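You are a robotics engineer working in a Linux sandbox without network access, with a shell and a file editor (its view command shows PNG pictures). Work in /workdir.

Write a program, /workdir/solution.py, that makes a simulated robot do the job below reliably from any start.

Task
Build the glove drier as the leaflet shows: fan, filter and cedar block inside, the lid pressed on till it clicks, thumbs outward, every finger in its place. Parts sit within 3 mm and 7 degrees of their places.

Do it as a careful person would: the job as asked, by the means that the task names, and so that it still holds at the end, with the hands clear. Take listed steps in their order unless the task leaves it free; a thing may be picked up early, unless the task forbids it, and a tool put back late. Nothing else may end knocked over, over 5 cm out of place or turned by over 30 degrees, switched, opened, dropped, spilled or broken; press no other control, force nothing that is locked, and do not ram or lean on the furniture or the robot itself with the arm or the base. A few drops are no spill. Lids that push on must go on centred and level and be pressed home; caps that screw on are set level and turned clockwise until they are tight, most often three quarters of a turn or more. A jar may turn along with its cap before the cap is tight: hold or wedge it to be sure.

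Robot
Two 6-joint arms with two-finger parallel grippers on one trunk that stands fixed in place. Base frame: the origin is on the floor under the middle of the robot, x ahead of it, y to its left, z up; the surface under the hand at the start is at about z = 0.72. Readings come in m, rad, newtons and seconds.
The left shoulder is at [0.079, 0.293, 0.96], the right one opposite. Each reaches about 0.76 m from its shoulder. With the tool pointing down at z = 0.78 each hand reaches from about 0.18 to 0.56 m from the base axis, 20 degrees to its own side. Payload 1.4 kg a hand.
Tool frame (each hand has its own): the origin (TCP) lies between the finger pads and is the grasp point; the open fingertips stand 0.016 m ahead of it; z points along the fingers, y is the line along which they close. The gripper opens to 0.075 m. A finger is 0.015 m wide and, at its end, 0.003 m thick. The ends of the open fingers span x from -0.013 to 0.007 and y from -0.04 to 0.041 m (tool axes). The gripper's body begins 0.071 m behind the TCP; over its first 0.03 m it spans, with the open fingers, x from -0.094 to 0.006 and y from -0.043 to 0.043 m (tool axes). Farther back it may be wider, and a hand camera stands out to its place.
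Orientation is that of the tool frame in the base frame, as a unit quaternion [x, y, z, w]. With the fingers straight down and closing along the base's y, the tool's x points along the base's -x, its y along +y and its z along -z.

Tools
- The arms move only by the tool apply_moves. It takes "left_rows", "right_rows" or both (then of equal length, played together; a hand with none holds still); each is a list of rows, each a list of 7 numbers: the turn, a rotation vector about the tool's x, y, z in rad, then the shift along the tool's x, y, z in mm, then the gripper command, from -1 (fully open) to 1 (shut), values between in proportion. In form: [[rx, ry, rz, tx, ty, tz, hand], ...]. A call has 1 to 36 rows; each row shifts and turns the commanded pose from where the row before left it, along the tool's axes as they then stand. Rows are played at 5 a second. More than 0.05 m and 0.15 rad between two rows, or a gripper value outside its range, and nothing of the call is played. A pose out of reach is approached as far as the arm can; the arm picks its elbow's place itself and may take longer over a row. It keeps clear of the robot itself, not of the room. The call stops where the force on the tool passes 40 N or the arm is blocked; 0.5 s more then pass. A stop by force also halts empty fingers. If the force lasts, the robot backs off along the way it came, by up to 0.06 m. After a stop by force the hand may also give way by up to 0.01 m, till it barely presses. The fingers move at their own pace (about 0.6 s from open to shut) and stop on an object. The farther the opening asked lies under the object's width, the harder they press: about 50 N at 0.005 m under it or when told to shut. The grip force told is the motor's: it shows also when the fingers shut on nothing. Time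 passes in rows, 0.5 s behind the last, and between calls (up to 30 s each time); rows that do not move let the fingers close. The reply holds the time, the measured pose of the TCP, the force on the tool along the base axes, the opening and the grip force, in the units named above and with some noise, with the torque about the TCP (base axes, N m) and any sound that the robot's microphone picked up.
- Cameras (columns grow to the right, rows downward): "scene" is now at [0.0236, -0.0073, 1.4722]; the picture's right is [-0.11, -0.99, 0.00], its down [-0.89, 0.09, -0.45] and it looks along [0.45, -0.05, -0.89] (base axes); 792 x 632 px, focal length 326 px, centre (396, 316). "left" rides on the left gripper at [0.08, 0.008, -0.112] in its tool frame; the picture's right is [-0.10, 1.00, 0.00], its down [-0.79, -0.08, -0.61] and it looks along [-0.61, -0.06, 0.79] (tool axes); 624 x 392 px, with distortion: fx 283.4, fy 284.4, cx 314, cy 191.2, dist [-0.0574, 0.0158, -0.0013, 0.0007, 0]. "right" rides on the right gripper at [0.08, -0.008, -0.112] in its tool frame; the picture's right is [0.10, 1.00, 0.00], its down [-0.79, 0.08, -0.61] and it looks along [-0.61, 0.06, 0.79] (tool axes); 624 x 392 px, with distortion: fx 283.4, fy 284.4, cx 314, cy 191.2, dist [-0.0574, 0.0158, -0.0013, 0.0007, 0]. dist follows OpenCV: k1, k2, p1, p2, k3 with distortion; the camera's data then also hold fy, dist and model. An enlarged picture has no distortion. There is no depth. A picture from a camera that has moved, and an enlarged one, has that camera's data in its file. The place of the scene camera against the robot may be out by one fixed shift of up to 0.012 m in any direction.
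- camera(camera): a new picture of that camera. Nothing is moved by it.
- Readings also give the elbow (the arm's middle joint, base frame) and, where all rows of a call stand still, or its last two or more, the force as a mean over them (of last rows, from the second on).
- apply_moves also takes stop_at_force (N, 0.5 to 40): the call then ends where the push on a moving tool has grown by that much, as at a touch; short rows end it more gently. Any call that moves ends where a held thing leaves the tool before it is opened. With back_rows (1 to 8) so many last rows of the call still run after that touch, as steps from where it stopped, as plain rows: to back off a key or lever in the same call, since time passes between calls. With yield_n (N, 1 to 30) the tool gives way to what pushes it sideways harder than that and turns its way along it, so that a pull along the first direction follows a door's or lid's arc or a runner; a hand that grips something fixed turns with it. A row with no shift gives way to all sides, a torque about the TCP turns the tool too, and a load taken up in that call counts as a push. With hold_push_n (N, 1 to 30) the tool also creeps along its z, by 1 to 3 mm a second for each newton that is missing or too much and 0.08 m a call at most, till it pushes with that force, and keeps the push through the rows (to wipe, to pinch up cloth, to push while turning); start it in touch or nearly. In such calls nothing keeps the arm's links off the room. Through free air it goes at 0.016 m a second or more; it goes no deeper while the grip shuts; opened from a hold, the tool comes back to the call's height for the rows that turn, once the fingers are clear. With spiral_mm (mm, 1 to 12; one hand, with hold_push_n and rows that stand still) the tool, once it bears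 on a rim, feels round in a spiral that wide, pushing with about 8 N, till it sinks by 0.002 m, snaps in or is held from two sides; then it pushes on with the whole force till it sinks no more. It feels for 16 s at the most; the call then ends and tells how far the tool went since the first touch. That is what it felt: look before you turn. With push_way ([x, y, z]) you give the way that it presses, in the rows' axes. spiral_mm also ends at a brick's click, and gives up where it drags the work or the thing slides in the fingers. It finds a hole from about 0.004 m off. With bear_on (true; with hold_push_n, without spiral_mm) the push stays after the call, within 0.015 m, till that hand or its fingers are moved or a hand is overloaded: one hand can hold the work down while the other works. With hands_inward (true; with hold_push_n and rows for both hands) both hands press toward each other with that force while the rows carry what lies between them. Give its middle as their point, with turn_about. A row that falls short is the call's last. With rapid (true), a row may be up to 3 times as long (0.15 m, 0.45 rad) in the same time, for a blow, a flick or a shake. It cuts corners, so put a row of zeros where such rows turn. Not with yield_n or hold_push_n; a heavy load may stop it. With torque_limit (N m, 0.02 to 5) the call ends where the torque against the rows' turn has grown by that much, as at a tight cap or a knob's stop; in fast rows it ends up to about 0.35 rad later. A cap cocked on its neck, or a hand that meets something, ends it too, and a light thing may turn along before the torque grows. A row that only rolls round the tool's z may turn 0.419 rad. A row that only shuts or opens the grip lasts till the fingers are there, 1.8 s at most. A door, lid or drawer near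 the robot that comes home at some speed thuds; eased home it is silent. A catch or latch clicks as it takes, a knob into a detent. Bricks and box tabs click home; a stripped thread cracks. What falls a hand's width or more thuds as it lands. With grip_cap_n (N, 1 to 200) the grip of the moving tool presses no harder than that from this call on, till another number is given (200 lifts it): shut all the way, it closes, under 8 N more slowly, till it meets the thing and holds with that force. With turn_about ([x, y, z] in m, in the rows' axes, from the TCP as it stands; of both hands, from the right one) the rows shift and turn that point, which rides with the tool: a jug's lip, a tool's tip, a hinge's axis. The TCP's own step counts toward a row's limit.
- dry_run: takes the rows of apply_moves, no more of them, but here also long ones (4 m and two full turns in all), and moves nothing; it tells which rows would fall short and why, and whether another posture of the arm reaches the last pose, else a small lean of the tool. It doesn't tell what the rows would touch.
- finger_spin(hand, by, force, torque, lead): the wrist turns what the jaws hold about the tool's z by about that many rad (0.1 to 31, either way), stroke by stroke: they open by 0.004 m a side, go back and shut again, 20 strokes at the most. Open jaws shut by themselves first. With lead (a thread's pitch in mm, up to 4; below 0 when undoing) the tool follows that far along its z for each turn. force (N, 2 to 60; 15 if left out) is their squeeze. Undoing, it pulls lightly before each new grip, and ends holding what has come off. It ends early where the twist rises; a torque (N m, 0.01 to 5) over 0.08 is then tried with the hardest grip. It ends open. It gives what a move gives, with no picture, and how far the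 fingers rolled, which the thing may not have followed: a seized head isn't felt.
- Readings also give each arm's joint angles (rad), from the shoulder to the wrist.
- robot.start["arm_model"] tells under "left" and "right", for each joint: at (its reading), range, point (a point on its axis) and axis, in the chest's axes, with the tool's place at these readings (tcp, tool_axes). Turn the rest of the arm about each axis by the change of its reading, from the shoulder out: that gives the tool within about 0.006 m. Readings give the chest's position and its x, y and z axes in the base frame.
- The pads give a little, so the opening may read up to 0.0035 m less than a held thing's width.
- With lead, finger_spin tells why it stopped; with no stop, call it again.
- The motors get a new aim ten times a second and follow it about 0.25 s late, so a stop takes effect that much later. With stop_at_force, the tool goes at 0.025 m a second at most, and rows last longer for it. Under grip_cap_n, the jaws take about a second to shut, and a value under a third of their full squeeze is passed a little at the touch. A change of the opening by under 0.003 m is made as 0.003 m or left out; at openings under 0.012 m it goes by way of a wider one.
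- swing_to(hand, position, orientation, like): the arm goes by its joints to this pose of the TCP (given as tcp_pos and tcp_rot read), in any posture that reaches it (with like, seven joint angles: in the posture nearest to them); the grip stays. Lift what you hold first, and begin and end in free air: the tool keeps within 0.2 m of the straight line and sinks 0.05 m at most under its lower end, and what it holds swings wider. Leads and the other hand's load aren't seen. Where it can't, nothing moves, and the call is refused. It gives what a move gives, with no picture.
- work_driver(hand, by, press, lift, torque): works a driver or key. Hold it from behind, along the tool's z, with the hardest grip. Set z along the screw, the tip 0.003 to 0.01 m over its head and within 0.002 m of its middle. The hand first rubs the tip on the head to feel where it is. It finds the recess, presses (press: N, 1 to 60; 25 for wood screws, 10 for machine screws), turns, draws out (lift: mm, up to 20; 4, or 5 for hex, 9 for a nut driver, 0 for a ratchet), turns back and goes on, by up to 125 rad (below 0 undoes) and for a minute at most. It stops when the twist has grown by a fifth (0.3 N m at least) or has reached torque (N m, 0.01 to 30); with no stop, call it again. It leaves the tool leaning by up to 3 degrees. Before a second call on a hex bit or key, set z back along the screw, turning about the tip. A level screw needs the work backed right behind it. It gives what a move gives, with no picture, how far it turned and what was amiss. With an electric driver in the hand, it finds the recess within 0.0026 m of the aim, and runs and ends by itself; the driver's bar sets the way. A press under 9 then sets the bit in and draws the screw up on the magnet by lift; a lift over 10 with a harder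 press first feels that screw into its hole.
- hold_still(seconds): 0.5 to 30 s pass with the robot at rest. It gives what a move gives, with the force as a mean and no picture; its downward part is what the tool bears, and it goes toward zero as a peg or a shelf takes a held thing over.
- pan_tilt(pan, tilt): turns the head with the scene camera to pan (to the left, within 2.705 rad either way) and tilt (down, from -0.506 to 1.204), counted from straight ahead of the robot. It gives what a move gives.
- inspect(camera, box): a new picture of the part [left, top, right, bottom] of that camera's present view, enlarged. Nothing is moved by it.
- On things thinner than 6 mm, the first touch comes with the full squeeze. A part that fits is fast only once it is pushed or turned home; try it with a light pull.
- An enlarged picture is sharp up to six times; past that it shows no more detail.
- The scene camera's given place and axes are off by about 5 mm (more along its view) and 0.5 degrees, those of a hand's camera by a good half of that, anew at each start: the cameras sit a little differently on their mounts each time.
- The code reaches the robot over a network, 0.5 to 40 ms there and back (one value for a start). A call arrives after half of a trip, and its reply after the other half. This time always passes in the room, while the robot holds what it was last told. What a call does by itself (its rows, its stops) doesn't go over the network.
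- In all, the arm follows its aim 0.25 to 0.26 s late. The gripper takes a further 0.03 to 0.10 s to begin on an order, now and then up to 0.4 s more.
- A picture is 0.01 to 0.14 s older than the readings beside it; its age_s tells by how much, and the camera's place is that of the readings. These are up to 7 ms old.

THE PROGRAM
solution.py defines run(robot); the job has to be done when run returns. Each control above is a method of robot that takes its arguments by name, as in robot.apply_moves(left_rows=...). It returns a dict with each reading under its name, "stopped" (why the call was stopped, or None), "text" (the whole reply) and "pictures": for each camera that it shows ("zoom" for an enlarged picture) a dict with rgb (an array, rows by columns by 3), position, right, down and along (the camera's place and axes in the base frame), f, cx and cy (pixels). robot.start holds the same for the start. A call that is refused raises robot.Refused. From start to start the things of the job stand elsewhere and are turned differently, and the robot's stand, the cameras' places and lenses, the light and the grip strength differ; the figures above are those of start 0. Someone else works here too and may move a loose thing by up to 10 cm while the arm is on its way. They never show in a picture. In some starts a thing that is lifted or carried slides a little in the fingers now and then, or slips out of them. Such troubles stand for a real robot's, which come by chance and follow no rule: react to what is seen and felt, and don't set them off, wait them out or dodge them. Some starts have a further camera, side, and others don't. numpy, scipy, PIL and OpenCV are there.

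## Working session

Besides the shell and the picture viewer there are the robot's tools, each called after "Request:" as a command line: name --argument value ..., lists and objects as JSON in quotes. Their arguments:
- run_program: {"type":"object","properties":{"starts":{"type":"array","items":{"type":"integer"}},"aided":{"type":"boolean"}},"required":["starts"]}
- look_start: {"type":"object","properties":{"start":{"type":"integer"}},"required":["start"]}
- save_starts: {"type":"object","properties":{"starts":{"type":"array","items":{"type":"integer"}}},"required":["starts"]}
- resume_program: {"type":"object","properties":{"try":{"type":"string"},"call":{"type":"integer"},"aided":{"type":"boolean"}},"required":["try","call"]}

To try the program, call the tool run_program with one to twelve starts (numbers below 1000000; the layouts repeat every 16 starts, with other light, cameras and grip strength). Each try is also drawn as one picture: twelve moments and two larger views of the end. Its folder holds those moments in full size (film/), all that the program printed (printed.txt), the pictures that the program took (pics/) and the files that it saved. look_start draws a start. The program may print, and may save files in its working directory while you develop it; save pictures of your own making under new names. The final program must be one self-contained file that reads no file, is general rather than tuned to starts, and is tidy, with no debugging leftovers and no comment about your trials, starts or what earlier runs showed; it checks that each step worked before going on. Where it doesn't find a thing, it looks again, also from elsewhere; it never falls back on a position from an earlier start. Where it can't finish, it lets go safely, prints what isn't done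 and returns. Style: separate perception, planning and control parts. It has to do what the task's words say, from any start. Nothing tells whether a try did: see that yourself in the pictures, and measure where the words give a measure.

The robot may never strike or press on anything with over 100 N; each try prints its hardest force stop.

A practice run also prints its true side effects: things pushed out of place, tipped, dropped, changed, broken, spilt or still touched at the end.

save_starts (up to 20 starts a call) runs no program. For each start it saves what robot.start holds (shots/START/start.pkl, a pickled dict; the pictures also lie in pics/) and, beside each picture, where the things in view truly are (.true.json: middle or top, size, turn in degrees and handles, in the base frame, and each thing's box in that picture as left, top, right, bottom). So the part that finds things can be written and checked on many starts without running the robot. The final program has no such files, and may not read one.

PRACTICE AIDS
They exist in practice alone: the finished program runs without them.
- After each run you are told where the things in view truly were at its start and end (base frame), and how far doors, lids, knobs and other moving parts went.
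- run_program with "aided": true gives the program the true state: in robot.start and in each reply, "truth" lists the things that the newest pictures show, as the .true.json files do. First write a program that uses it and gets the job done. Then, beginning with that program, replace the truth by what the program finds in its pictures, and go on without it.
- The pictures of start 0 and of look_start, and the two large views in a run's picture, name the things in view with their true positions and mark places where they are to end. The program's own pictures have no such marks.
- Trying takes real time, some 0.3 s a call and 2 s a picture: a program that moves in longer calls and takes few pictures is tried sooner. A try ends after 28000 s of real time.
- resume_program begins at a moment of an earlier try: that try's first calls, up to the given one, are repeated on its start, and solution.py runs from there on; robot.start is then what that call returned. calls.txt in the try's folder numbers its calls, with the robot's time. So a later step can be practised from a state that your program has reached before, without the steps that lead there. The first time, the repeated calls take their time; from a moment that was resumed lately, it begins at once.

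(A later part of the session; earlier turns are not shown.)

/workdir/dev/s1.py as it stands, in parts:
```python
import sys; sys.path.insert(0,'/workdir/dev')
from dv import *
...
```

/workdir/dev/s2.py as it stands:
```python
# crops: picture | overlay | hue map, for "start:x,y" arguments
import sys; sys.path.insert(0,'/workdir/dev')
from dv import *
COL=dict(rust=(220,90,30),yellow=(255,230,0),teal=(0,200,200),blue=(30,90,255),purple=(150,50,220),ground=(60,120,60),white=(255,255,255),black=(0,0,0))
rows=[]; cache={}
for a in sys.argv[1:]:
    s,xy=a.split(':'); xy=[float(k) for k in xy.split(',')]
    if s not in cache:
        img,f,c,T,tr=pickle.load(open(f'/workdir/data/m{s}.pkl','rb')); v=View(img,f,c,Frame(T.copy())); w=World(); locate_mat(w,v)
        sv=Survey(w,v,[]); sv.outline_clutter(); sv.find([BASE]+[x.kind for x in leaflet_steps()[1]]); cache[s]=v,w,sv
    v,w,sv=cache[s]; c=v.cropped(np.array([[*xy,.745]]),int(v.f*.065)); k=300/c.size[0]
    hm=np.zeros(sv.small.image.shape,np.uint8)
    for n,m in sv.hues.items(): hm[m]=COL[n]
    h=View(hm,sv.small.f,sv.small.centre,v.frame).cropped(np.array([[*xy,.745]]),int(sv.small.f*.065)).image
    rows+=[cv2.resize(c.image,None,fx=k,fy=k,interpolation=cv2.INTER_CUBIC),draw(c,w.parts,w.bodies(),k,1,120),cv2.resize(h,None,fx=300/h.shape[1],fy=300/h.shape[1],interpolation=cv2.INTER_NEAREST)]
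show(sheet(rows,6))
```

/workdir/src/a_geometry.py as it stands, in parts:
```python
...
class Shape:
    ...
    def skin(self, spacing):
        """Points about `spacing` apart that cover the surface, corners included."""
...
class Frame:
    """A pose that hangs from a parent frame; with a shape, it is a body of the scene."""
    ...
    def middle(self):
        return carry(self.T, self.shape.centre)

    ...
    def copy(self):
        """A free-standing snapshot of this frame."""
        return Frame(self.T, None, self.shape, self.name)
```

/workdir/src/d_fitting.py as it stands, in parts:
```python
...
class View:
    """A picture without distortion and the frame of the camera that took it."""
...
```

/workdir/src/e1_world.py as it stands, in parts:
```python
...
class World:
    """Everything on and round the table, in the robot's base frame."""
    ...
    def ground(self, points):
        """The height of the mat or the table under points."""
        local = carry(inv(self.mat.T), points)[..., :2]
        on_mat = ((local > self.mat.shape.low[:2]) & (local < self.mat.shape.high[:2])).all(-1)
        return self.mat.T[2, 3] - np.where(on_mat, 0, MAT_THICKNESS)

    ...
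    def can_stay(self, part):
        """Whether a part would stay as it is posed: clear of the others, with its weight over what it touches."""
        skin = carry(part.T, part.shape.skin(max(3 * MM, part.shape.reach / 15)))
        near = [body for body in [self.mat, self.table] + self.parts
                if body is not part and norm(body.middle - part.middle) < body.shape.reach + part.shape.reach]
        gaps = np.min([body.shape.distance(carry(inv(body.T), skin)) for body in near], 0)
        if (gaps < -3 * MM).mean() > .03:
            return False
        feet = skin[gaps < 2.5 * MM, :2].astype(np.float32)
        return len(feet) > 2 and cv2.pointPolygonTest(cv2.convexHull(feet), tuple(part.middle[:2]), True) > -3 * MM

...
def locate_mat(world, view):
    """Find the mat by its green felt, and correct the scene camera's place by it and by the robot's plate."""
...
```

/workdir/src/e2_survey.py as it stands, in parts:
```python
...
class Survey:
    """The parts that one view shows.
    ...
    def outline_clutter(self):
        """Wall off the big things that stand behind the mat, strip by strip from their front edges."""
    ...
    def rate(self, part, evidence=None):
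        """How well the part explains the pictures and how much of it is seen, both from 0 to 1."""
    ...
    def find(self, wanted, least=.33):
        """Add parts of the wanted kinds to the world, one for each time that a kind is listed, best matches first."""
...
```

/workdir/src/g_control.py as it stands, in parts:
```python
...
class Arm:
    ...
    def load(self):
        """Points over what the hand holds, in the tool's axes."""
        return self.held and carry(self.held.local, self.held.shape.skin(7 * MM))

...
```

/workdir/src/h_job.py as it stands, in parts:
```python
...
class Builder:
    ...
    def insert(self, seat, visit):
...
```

```bash
cd /workdir; python3 - <<'E'
p='/workdir/src/e1_world.py'; s=open(p).read()
s=s.replace('''        if (gaps < -3 * MM).mean() > .03:
''','''        sunk = self.ground(skin[:, None] + box(2.5 * MM, 2.5 * MM, 0)).min(1) - skin[:, 2]
        if (gaps < -3 * MM).mean() > .03 or sunk.max() > 4 * MM:
''')
open(p,'w').write(s)
E
cat > /tmp/w/d.py <<'E'
import sys; sys.path.insert(0,'/workdir/dev')
from dv import *
img,f,c,T,tr=pickle.load(open(f'/workdir/data/m13.pkl','rb')); v=View(img,f,c,Frame(T.copy())); w=World(); locate_mat(w,v)
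sv=Survey(w,v,[]); sv.outline_clutter(); sv.find([BASE,LID]); o=Survey._try
def t(s,k,g,e,fl=None):
    m,p=o(s,k,g,e,fl); print(round(m,2),fl,round(g[0]),p.middle.round(3),round(np.arccos(p.T[2,2])/DEG),np.round(s.rate(p,e),2),w.can_stay(p)); return m,p
Survey._try=t; sv.find([PALM,PALM])
E
python3 /tmp/w/d.py; python3 dev/s2.py 13:.21,-.47 17:.18,-.365; python3 dev/s1.py 23 17 13 3 21 | sed 's/np.float64//' | grep -v "((0\.\|None"; python3 dev/s2.py 13:.21,-.47 3:.41,.52
```

```text
0.2 0.7199999985286116 331 [0.646 0.091 0.759] 0 [0.2  0.35] True
0.16 0.7199999985286116 328 [0.655 0.091 0.759] 0 [0.18 0.21] True
0.13 0.7199999985286116 295 [0.646 0.077 0.759] 0 [0.14 0.31] True
0.1 0.7199999985286116 291 [0.624 0.045 0.759] 0 [0.12 0.2 ] True
0.15 0.7199999985286116 276 [0.619 0.043 0.759] 0 [0.18 0.21] True
0.22 None 431 [0.601 0.042 0.761] 29 [0.36 0.29] False
0.15 None 395 [0.608 0.044 0.762] 14 [0.19 0.22] True
0.31 None 331 [0.644 0.093 0.76 ] 5 [0.33 0.38] True
0.28 None 328 [0.65  0.094 0.76 ] 5 [0.33 0.26] True
0.12 0.7199999985286116 649 [ 0.603 -0.245  0.759] 0 [0.12 0.38] True
0.07 0.7199999985286116 607 [ 0.626 -0.262  0.734] 90 [0.08 0.33] True
0.09 0.7199999985286116 601 [ 0.597 -0.241  0.759] 0 [0.09 0.43] True
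0.08 0.7199999985286116 596 [ 0.614 -0.251  0.734] 90 [0.08 0.36] True
0.1 0.7199999985286116 545 [ 0.599 -0.245  0.759] 0 [0.1  0.42] True
0.17 None 915 [ 0.582 -0.234  0.764] 29 [0.26 0.55] False
0.13 None 832 [ 0.586 -0.242  0.758] 55 [0.21 0.51] False
0.13 None 649 [ 0.601 -0.245  0.761] 5 [0.14 0.36] True
0.07 None 607 [ 0.619 -0.258  0.741] 81 [0.11 0.35] False
0.81 0.7289999985286116 2383 [0.391 0.22  0.768] 0 [0.81 1.  ] True
0.81 0.7289999985286116 2246 [0.391 0.22  0.768] 0 [0.81 1.  ] True
0.35 0.7289999985286116 2156 [0.389 0.222 0.768] 0 [0.35 1.  ] True
0.36 0.7289999985286116 2084 [0.389 0.222 0.768] 0 [0.36 1.  ] True
0.17 0.7289999985286116 1779 [0.391 0.222 0.768] 0 [0.17 1.  ] True
0.16 0.7199999985286116 2549 [ 0.21  -0.476  0.759] 0 [0.16 0.79] True
0.13 0.7199999985286116 2425 [ 0.213 -0.473  0.734] 90 [0.14 0.61] True
0.15 0.7199999985286116 2396 [ 0.216 -0.49   0.734] 90 [0.16 0.78] True
0.1 0.7199999985286116 2393 [ 0.204 -0.48   0.734] 90 [0.11 0.67] True
0.09 0.7199999985286116 2368 [ 0.203 -0.469  0.759] 0 [0.09 0.68] True
0.09 None 2552 [ 0.214 -0.461  0.762] 79 [0.15 0.76] False
0.16 None 2549 [ 0.208 -0.475  0.761] 4 [0.18 0.78] True
0.16 None 2549 [ 0.208 -0.475  0.761] 4 [0.18 0.78] True
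0.06 None 2425 [ 0.211 -0.47   0.738] 90 [0.1  0.61] False
23 mat err [-10.8  -6.2  -0. ] -0.06 cam [ 0.  0. -0. -0. -1.  0.] t 0.2 8.4 missing ['thumb']
   little finger 0.66 ? [0.582 0.024 0.745] ((4.9), 0, 0, 0)
   medium finger 0.81 ? [ 0.596 -0.014  0.752] ((15.5), 0, 0, 76)
17 mat err [-2.8 -1.4  0. ] 0.0 cam [ 6. -5. 11.  2. -8. -3.] t 0.2 9.1 missing []
   cedar block 0.48 ? [ 0.177 -0.355  0.757] ((22.3), 0, 90, 24)
13 mat err [-0.2  0.7 -0. ] -0.03 cam [ 4.  6. -0. -3. -2. -3.] t 0.2 8.6 missing ['palm']
   wrist tube 0.63 ? [0.552 0.39  0.755] ((3.0), -2, 14, 11)
3 mat err [-2.3 12.3 -0. ] 0.03 cam [ 0. -1. -0. -4. -3.  2.] t 0.2 10.9 missing []
   medium finger 0.77 ? [0.613 0.082 0.753] ((5.7), 0, 13, 0)
21 mat err [ 0.3  1.  -0. ] -0.04 cam [10.  8. -6.  5. -4.  4.] t 0.3 9.8 missing []
   cedar block 0.49 ? [ 0.183 -0.261  0.732] ((6.1), 0, 0, 24)
```

View /tmp/a.png

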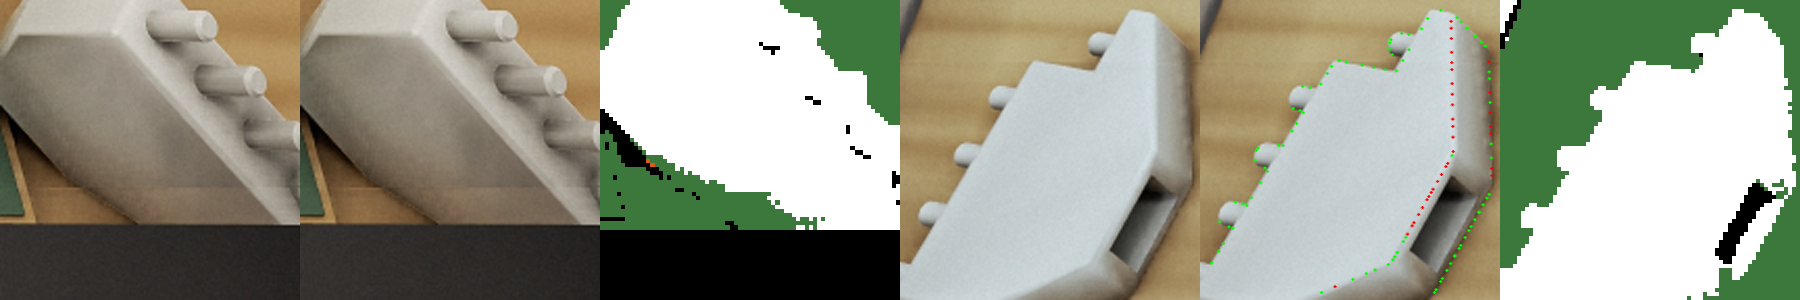

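```bash
cd /workdir; wc -l src/*.py dev/*.py; ls data runs
```

```text
   266 src/a_geometry.py
   217 src/b_models.py
   148 src/c_kinematics.py
   319 src/d_fitting.py
   132 src/e1_world.py
   216 src/e2_survey.py
   254 src/f_planning.py
   211 src/g_control.py
   165 src/h_job.py
    50 dev/ba.py
   141 dev/base.py
    24 dev/dv.py
    14 dev/jl.py
     9 dev/jw.py
    12 dev/p1.py
    42 dev/pshapes.py
    26 dev/s1.py
    16 dev/s2.py
    64 dev/shim.py
    12 dev/sol_insert.py
    24 dev/t1.py
    34 dev/t2.py
    28 dev/t3.py
    15 dev/t4.py
    23 dev/t5.py
    24 dev/t6.py
    34 dev/t7.py
    20 dev/t8.py
  2540 total
data:
m0.pkl
m13.pkl
m17.pkl
m19.pkl
m21.pkl
m23.pkl
m25.pkl
m26.pkl
m3.pkl

runs:
002_start0
003_start0
004_start0
004_start13
004_start3
005_start0
006_start0
007_start16
008_start0
009_start0
010_start0
011_start0
012_start0
013_start0
014_start0
015_start0
016_start0
017_start0
018_start0
019_start17
019_start19
019_start21
019_start23
019_start25
019_start26
```

```bash
cd /workdir; cat src/a_geometry.py src/b_models.py
```

```text
import itertools

import cv2
import numpy as np
from scipy.optimize import least_squares
from scipy.spatial import ConvexHull, HalfspaceIntersection
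from scipy.spatial.transform import Rotation

MM = 1e-3
DEG = np.pi / 180
X, Y, Z = np.eye(3)


class Trouble(Exception):
    """A step did not work out; the message says what was seen or felt."""


def note(*what):
    """Progress report."""
    print(*what)


# ======================================================================================
# Geometry: rigid poses and convex solids
# ======================================================================================

def norm(v):
    return np.sqrt((np.asarray(v, float) ** 2).sum(-1))


def unit(v):
    return np.asarray(v, float) / np.maximum(norm(v), 1e-12)[..., None]


def rot(vector):
    return cv2.Rodrigues(np.asarray(vector, float))[0]


def rotvec(R):
    return Rotation.from_matrix(R).as_rotvec()


def pose(R=None, p=(0, 0, 0)):
    T = np.eye(4)
    T[:3, 3] = p
    if R is not None:
        T[:3, :3] = R
    return T


def shift(x, y, z):
    return pose(None, (x, y, z))


def turn(axis, angle):
    return pose(rot(np.asarray(axis) * angle))


def inv(T):
    return pose(T[:3, :3].T, -T[:3, :3].T @ T[:3, 3])


def rigid(T):
    """T with the rounding errors taken out of its rotation."""
    R = T[:3, :3]
    return pose(1.5 * R - .5 * R @ R.T @ R, T[:3, 3])


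def carry(T, points):
    return np.asarray(points) @ T[:3, :3].T + T[:3, 3]


def moved(T, by):
    """T shifted along the axes of its parent frame."""
    return pose(T[:3, :3], T[:3, 3] + by)


def twisted(T, x):
    """T shifted by x[:3] and turned by x[3:], both in its own axes."""
    return T @ pose(rot(x[3:]), x[:3])


def twist(A, B):
    """The inverse of twisted: what takes A to B."""
    D = inv(A) @ B
    return np.r_[D[:3, 3], rotvec(D[:3, :3])]


def blend(A, B, t):
    return twisted(A, twist(A, B) * t)


def angle_between(a, b):
    return np.arccos(np.clip(unit(a) @ unit(b), -1, 1))


def aligning(a, b):
    """The least rotation that takes direction a to direction b."""
    axis = np.cross(a, b)
    if norm(axis) < 1e-9:
        axis = np.cross(a, X if abs(unit(a)[0]) < .9 else Y)
    return rot(unit(axis) * angle_between(a, b))


def yaw_of(T):
    return np.arctan2(T[1, 0] - T[0, 1], T[0, 0] + T[1, 1])


def hull_faces(points):
    """Planes (normal, offset) of the convex hull, and its edges as (start, end, face, face)."""
    hull = ConvexHull(points)
    planes, face_of = [], []
    for equation in hull.equations:
        same = np.flatnonzero(np.abs(np.reshape(planes, (-1, 4)) - equation).max(1) < 1e-6)
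        face_of.append(same[0] if len(same) else len(planes))
        if not len(same):
            planes.append(equation)
    edges = [(*points[np.delete(hull.simplices[i], k)], face_of[i], face_of[j])
             for i, around in enumerate(hull.neighbors) for k, j in enumerate(around)
             if i < j and face_of[i] != face_of[j]]
    return np.array(planes), edges


class Solid:
    """The convex hull of points given in mm, with edges rounded by `radius` mm.

    `traced` solids lend their edges to pose fitting; `paint` is a flat mark with no bulk.
    """

    def __init__(self, points, colour, radius=0., traced=True, paint=False):
        points = np.array(points, float) * MM
        self.colour, self.radius, self.traced, self.paint = np.array(colour, float), radius * MM, traced, paint
        self.planes, self.edges = hull_faces(points)
        self.corners = points[ConvexHull(points).vertices]
        self.normals = self.planes[:, :3]
        if radius:
            core = HalfspaceIntersection(self.planes + [0, 0, 0, self.radius], self.corners.mean(0))
            planes, self.edges = hull_faces(np.unique(core.intersections.round(10), axis=0))
            self.normals = planes[:, :3]


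def box(x, y, z):
    """Corners of a box; a single number stands for a range from minus to plus that."""
    return np.array(list(itertools.product(*[(-r, r) if np.isscalar(r) else r for r in (x, y, z)])), float)


def lathe(profile, at=(0, 0), sides=24):
    """Points of a body turned about a vertical axis, from (radius, height) pairs."""
    angles = (np.arange(sides) + .5) * 2 * np.pi / sides
    grow = 2 / (1 + np.cos(np.pi / sides))
    return np.array([(at[0] + r * grow * np.cos(a), at[1] + r * grow * np.sin(a), z)
                     for r, z in profile for a in angles])


def slab(outline, x):
    """Points of an outline in (y, z), drawn out along x."""
    return np.array([(side, y, z) for side in ((-x, x) if np.isscalar(x) else x) for y, z in outline], float)


class Shape:
    """A union of convex solids, with points along its edges and over its skin."""

    def __init__(self, solids, step=1.5 * MM):
        self.solids = solids
        self.bulk = [s for s in solids if not s.paint]
        self.planes = np.vstack([s.planes for s in solids])
        self.starts = np.cumsum([0] + [len(s.planes) for s in solids[:-1]])
        self.owner = np.repeat(np.arange(len(solids)), [len(s.planes) for s in solids])
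        self.colours = np.array([s.colour for s in solids])
        self.corners = np.vstack([s.corners for s in solids])
        self.low, self.high = self.corners.min(0), self.corners.max(0)
        self.centre = (self.low + self.high) / 2
        self.reach = norm(self.corners - self.centre).max()
        self._sample_edges(step)
        self._skins = {}

    def _sample_edges(self, step):
        rows = [np.zeros((0, 14))]
        for index, solid in enumerate(self.solids):
            for a, b, f, g in solid.edges if solid.traced else ():
                length = norm(b - a)
                count = int(np.clip(round(length / step), 1, 120))
                if length > .2 * MM:
                    along = a + (b - a) * (np.arange(count)[:, None] + .5) / count
                    rest = np.r_[(b - a) / length, solid.normals[f], solid.normals[g], solid.radius, index]
                    rows.append(np.c_[along, np.tile(rest, (count, 1))])
        rows = np.vstack(rows)
        points, normals, radius, index = rows[:, :3], rows[:, 6:12].reshape(-1, 2, 3), rows[:, 12], rows[:, 13].astype(int)
        bare = np.zeros((len(rows), 2), bool)
        for k in (0, 1):
            inward = -unit(normals[:, 1 - k] - normals[:, k] * (normals[:, 0] * normals[:, 1]).sum(1)[:, None])
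            depth = self.depths(points + normals[:, k] * (radius[:, None] + .05 * MM) + inward * .2 * MM)
            depth[np.arange(len(rows)), index] = 1
            depth[:, [s.paint for s in self.solids]] = 1
            bare[:, k] = depth.min(1) > 0
        keep = bare.any(1)
        self.edge_points, self.edge_ways, self.edge_normals = points[keep], rows[keep, 3:6], normals[keep]
        self.edge_radius, self.edge_solid, self.edge_bare = radius[keep], index[keep], bare[keep]

    def depths(self, points):
        """For each point and solid, a lower bound of the distance (negative inside)."""
        return np.maximum.reduceat(points @ self.planes[:, :3].T + self.planes[:, 3], self.starts, axis=1)

    def distance(self, points):
        return self.depths(points).min(1)

    def cast(self, origin, ways, skip):
        """Where rays first meet a solid other than `skip`: distance, solid and face normal."""
        height = (self.planes[:, :3] @ origin + self.planes[:, 3]).astype(np.float32)
        slope = (ways @ self.planes[:, :3].T).astype(np.float32)
        with np.errstate(divide="ignore", invalid="ignore"):
            t = -height / slope
        entry = np.where(slope < 0, t, np.float32(-9))
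        enter = np.maximum.reduceat(entry, self.starts, axis=1)
        leave = np.minimum.reduceat(np.where(slope < 0, np.float32(9), t), self.starts, axis=1)
        enter[~((enter < leave) & (enter > 0)) | (skip[:, None] == np.arange(len(self.solids)))] = np.inf
        solid = enter.argmin(1)
        face = np.where(self.owner == solid[:, None], entry, -np.inf).argmax(1)
        return enter.min(1), solid, self.planes[face, :3]

    def skin(self, spacing):
        """Points about `spacing` apart that cover the surface, corners included."""
        if spacing not in self._skins:
            points = []
            for solid in self.bulk:
                for a, b, c in solid.corners[ConvexHull(solid.corners).simplices]:
                    n = int(np.ceil(max(norm(b - a), norm(c - a), norm(c - b)) / spacing * 1.5))
                    i, j = np.triu_indices(n + 1)
                    points.append(a + np.outer(i / n, b - a) + np.outer(1 - j / n, c - a))
            points = np.vstack(points)
            points = points[self.distance(points) > -.3 * MM]
            points = points[np.argsort(-norm(points - self.centre))]
            self._skins[spacing] = points[np.unique(np.floor(points / spacing), axis=0, return_index=True)[1]]
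        return self._skins[spacing]


class Frame:
    """A pose that hangs from a parent frame; with a shape, it is a body of the scene."""

    def __init__(self, local=None, parent=None, shape=None, name=""):
        self.local = np.eye(4) if local is None else local
        self.parent, self.shape, self.name = parent, shape, name

    @property
    def T(self):
        return self.local if self.parent is None else self.parent.T @ self.local

    @T.setter
    def T(self, T):
        self.local = rigid(T if self.parent is None else inv(self.parent.T) @ T)

    @property
    def middle(self):
        return carry(self.T, self.shape.centre)

    def hang_from(self, parent):
        T = self.T
        self.parent = parent
        self.T = T

    def hangs_from(self, other):
        return self is other or (self.parent is not None and self.parent.hangs_from(other))

    def copy(self):
        """A free-standing snapshot of this frame."""
        return Frame(self.T, None, self.shape, self.name)
# ======================================================================================
# Models: the parts, their surroundings and the gripper (sizes in mm)
# ======================================================================================

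WHITE, GREY, BLACK = (228, 228, 226), (175, 175, 178), (46, 46, 48)
WOOD, FELT = (192, 164, 117), (75, 99, 80)
MAT_THICKNESS = 9 * MM
OPEN = 75 * MM


def peg(radius, low, high, at=(0, 0)):
    return lathe([(radius, low), (radius, high - 1), (radius - 1, high)], at, 16)


def spigot(x, y, low, high, at=(0, 0)):
    return np.r_[box(x, y, (low, high - 1.2)), box(x - 1.2, y - 1.2, (high - 1.2, high))] + (*at, 0)


def mat_shape():
    solids = [Solid(box((-230.3, 110), 440.3, (-9, -.1)), WOOD), Solid(box((-226.2, 105.8), 436.2, (-1, 0)), FELT)]
    for side in (1, -1):
        solids += [Solid(peg(4, 0, 10, (55, side * y)), WOOD) for y in range(195, 400, 50)]
        solids.append(Solid(spigot(8.6, 14.6, 0, 12.2, (-45, side * 300)), WOOD))
    solids += [Solid(box((-165, -125), (y - 3, y + 3), (0, 8.2)), WOOD) for y in (-362.4, -378)]
    return Shape(solids, 3 * MM)


def base_shape():
    solids = [Solid(box(51, 136, (0, 8)), WHITE, traced=False), Solid(lathe([(19, 8), (19, 12.2)], sides=32), BLACK),
              Solid(peg(2.6, 12.2, 34.3), (120, 120, 120))]
    for s in (1, -1):
        solids += [Solid(box((s * 50.8, s * 55), 140, (0, 46)), WHITE, .6),
                   Solid(box(55, (s * 135.8, s * 140), (0, 46)), WHITE, .6),
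                   Solid(box(18.5, (88 + s * 25.6, 88 + s * 28.5), (8, 16)), WHITE)]
        for t in (1, -1):
            solids += [Solid(box((t * 15.6, t * 18.5), (88 + s * 12.2, 88 + s * 25.6), (8, 16)), WHITE),
                       Solid(box((t * 43, t * 50.8), (-80 + s * 4.3, -80 + s * 8.5), (8, 35.3)), WHITE)]
    return Shape(solids, 2 * MM)


def lid_shape():
    solids = [Solid(box(55, 140, (0, 4)), GREY, .6), Solid(box(50.5, 135.5, (-7, 0)), GREY, traced=False),
              Solid(lathe([(14, 4), (14, 22.4), (12.2, 24.2)], sides=32), WHITE)]
    for y in (72, -72):
        solids += [Solid(spigot(9, 15, 4, 22, (0, y)), (150, 150, 153)),
                   Solid(box(4.9, (y - 10.9, y + 10.9), (21, 22.05)), BLACK, paint=True)]
    return Shape(solids, 2 * MM)


def wrist_shape():
    return Shape([Solid(box(15, 22, (0, 40.2)), BLACK, 4.7), Solid(spigot(9, 15, 40.2, 58), (66, 66, 68))])


def palm_shape():
    foot = box(14, 21.8, (0, 5.4))
    solids = [Solid(np.r_[foot, box(14, 48, (31, 61))], WHITE, .6),
              Solid(np.r_[foot, box(14, (21.8, 75.2), (29.7, 37))], WHITE, .6),
              Solid(peg(4.4, 37, 54, (0, 64.2)), WHITE)]
    return Shape(solids + [Solid(peg(4.4, 61, 78, (0, y)), WHITE) for y in (-36, -12, 12, 36)])


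def filter_shape():
    mesh = [Solid(box(46.9, (s * 3, s * 4.05), (3.6, 26.4)), (205, 205, 208), paint=True) for s in (1, -1)]
    return Shape([Solid(box(50.5, 4, (0, 30)), (45, 125, 200), .5)] + mesh)


def fan_shape():
    return Shape([Solid(lathe([(28, 0), (28, 24)], sides=48), BLACK),
                  Solid(lathe([(22, 23), (22, 24.05)], sides=32), (22, 22, 22), paint=True)])


def tube_shape(radius, height, colour):
    dome = [(radius * np.cos(a), height - radius * (1 - np.sin(a))) for a in np.radians([0, 18, 36, 54, 72, 86])]
    return Shape([Solid(lathe([(radius, 0)] + dome), colour)])


def finger_shape(side):
    """A finger in the tool's axes, with its pad at y = 0."""
    def cut(z, back, front, inner, outer):
        return box((back, front), (side * inner, side * outer), (z, z))

    tip, waist, root = cut(15.4, -5.7, 6.5, 0, 2.8), cut(-12, -29, 7.4, .8, 7.1), cut(-54, -62, 8.8, 2.7, 23)
    heel = np.r_[root, cut(-66, -90, 8, 2.7, 24), cut(-49, -90, -62, 2.7, 22), cut(-38, -60, -50, 2.7, 17)]
    return Shape([Solid(np.r_[tip, waist], BLACK), Solid(np.r_[waist, root], BLACK), Solid(heel, BLACK, traced=False)], MM)


def block(x, y, z, colour=BLACK):
    """A box that only hides things or stands in the way."""
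    return Shape([Solid(box(x, y, z), colour, traced=False)])


FINGERS = [finger_shape(1), finger_shape(-1)]
GRIPPER = Shape([Solid(points, BLACK, traced=False) for points in (
    box((-94, 8), 45, (-92, -66)), lathe([(31, -170), (31, -92)], (-44, 0), 12),
    np.r_[box((66, 104), 28, (-140, -96)), box((-20, 0), 20, (-135, -110))])])
LIMBS = {1: block(45, 45, (0, 300)), 2: block((-45, 285), 45, (-20, 105)), 3: block(42, 42, (-110, 30))}
PLATE = Shape([Solid(box((-300, 154), 407, (885, 893)), (70, 70, 70))])


class Grasp:
    """Where the tool stands in a part's axes, how wide the part is there and what speaks against it."""

    def __init__(self, T, width, cost):
        self.T, self.width, self.cost = T, width, cost


def grasps_across(axis, width, spots, angles, cost=0., down=-Z):
    """Grasps that close along `axis`, coming in at the given angles from the direction `down`."""
    grasps = []
    for spot, angle, sign in itertools.product(spots, angles, (1, -1)):
        y, z = axis * sign, rot(axis * angle * DEG) @ down
        grasps.append(Grasp(pose(np.c_[np.cross(y, z), y, z], np.array(spot) * MM), width * MM, cost))
    return grasps


def leans(most, step=7.5):
    return np.arange(-most, most + 1, step)


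class Kind:
    """A sort of part.

    `order` turns about its z leave it as it was. It can rest with any of `ups` pointing upward.
    Over the last `sinks` mm it is guided into its seat, where it takes `push` newtons to go home.
    """

    def __init__(self, name, shape, hue, order, ups, grasps=(), sinks=0, push=0, squeeze=200):
        self.name, self.shape, self.hue, self.ups, self.grasps = name, shape, hue, ups, grasps
        self.sinks, self.push, self.squeeze = sinks * MM, push, squeeze
        self.round, self.large = order > 4, shape.reach > .1
        self.symmetries = np.array([turn(Z, 2 * np.pi * k / order) for k in range(order)])

    def off_rest(self, up):
        """The angle between a direction in the part's axes and the nearest that is upward when it rests."""
        if self.round:
            up = np.array([norm(up[:2]), 0, up[2]])
        return min(angle_between(up, sign * rest) for rest in self.ups for sign in (1, -1))

    def resting(self, up, yaw, place):
        """The pose with `up` upward, in which the part's middle is over `place` and it rests at that height."""
        R = rot(Z * yaw) @ aligning(up, Z)
        low = (self.shape.corners @ R.T)[:, 2].min()
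        return pose(R, np.r_[place[:2] - (R @ self.shape.centre)[:2], place[2] - low])


def tube_kind(name, radius, height, hue, colour):
    grasps = [grasp for depth, cost in ((radius + 10, 0), (radius + 5, .4))
              for grasp in grasps_across(Y, 2 * radius, [(0, 0, height - depth)], np.arange(0, 91, 7.5), cost)]
    return Kind(name, tube_shape(radius, height, colour), hue, 24, [Z, X], grasps, 17, 28)


BASE = Kind("base", base_shape(), "white", 1, [Z])
CEDAR = Kind("cedar block", Shape([Solid(box(15, 25, (0, 24)), (180, 88, 55), 1.2)]), "rust", 2, [Z, X, Y],
             grasps_across(X, 30, [(0, 0, 20)], leans(67.5)) + grasps_across(Y, 50, [(0, 0, 25.5)], leans(67.5), .3),
             8, 8)
FILTER = Kind("filter", filter_shape(), "blue", 2, [Z, Y, X],
              grasps_across(Y, 8, [(0, 0, 26)], leans(60))
              + grasps_across(Y, 8, [(30, 0, 23)], np.arange(30, 61, 7.5), 1)
              + grasps_across(Z, 30, [(25, 0, 15)], leans(60, 15), 1, -X)
              + grasps_across(Z, 30, [(25, 12, 15), (25, -12, 15)], leans(60, 15), 1, -X),
              38, 8, 20)
FAN = Kind("fan", fan_shape(), "black", 24, [Z, X],
           grasps_across(Y, 56, [(0, 0, 20)], np.arange(0, 68, 7.5)), 22, 8, 25)
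LID = Kind("lid", lid_shape(), "white", 2, [Z],
           [grasp for k in range(12) for grasp in grasps_across(rot(Z * k * 15 * DEG) @ Y, 28, [(0, 0, 22.5)], leans(30))],
           7, 30)
WRIST_TUBE = Kind("wrist tube", wrist_shape(), "black", 2, [Z, X, Y],
                  grasps_across(X, 30, [(0, 0, 32)], leans(67.5)) + grasps_across(Y, 44, [(0, 0, 32)], leans(67.5), .1),
                  18, 28)
PALM = Kind("palm", palm_shape(), "white", 1, [Z, X, -X],
            grasps_across(X, 28, [(0, 0, 53)], leans(67.5)) + grasps_across(Y, 32.8, [(0, 0, 79)], leans(60), 1.5),
            18, 28)
THUMB = tube_kind("thumb", 9, 48, "rust", (235, 120, 40))
LITTLE = tube_kind("little finger", 7.5, 50, "yellow", (232, 200, 50))
MEDIUM = tube_kind("medium finger", 8, 64, "teal", (35, 160, 160))
LONG = tube_kind("long finger", 8, 75, "purple", (125, 70, 175))


class Part(Frame):
    def __init__(self, kind, T):
        super().__init__(T, None, kind.shape, kind.name)
        self.kind = kind
        self.doubtful = False

    def keep_spin(self, before):
        """Take back a round part's turn about its own axis since it stood at `before`: no picture tells it."""
        if self.kind.round:
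            self.local = pose(aligning(before[:3, 2], self.local[:3, 2]) @ before[:3, :3], self.local[:3, 3])


class Seat:
    """A place in the drier for one part of a kind, given in the axes of the part that holds it."""

    def __init__(self, name, kind, holder=None, at=(0, 0, 0), yaw=0):
        self.name, self.kind, self.holder = name, kind, holder
        self.local = pose(rot(Z * yaw), np.array(at) * MM)
        self.part = None

    @property
    def T(self):
        return self.holder.part.T @ self.local


def leaflet_steps():
    """The base's seat, and the other seats in the leaflet's order; a hand's fingers go in shortest first."""
    base = Seat("base", BASE)
    lid = Seat("lid", LID, base, (0, 0, 46))
    steps = [Seat("cedar block", CEDAR, base, (0, 88, 8)), Seat("filter", FILTER, base, (0, -80, 8)),
             Seat("fan", FAN, base, (0, 0, 12.2)), lid]
    wrists = {"left": Seat("left wrist tube", WRIST_TUBE, lid, (0, 72, 4)),
              "right": Seat("right wrist tube", WRIST_TUBE, lid, (0, -72, 4), np.pi)}
    palms = {side: Seat(f"{side} palm", PALM, wrist, (0, 0, 40.2)) for side, wrist in wrists.items()}
    fingers = [("thumb", THUMB, 64.2, 37), ("little finger", LITTLE, -36, 61), ("ring finger", MEDIUM, -12, 61),
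               ("index finger", MEDIUM, 36, 61), ("middle finger", LONG, 12, 61)]
    steps += [*wrists.values(), *palms.values()]
    steps += [Seat(f"{side} {name}", kind, palm, (0, y, z)) for side, palm in palms.items() for name, kind, y, z in fingers]
    return base, steps
```

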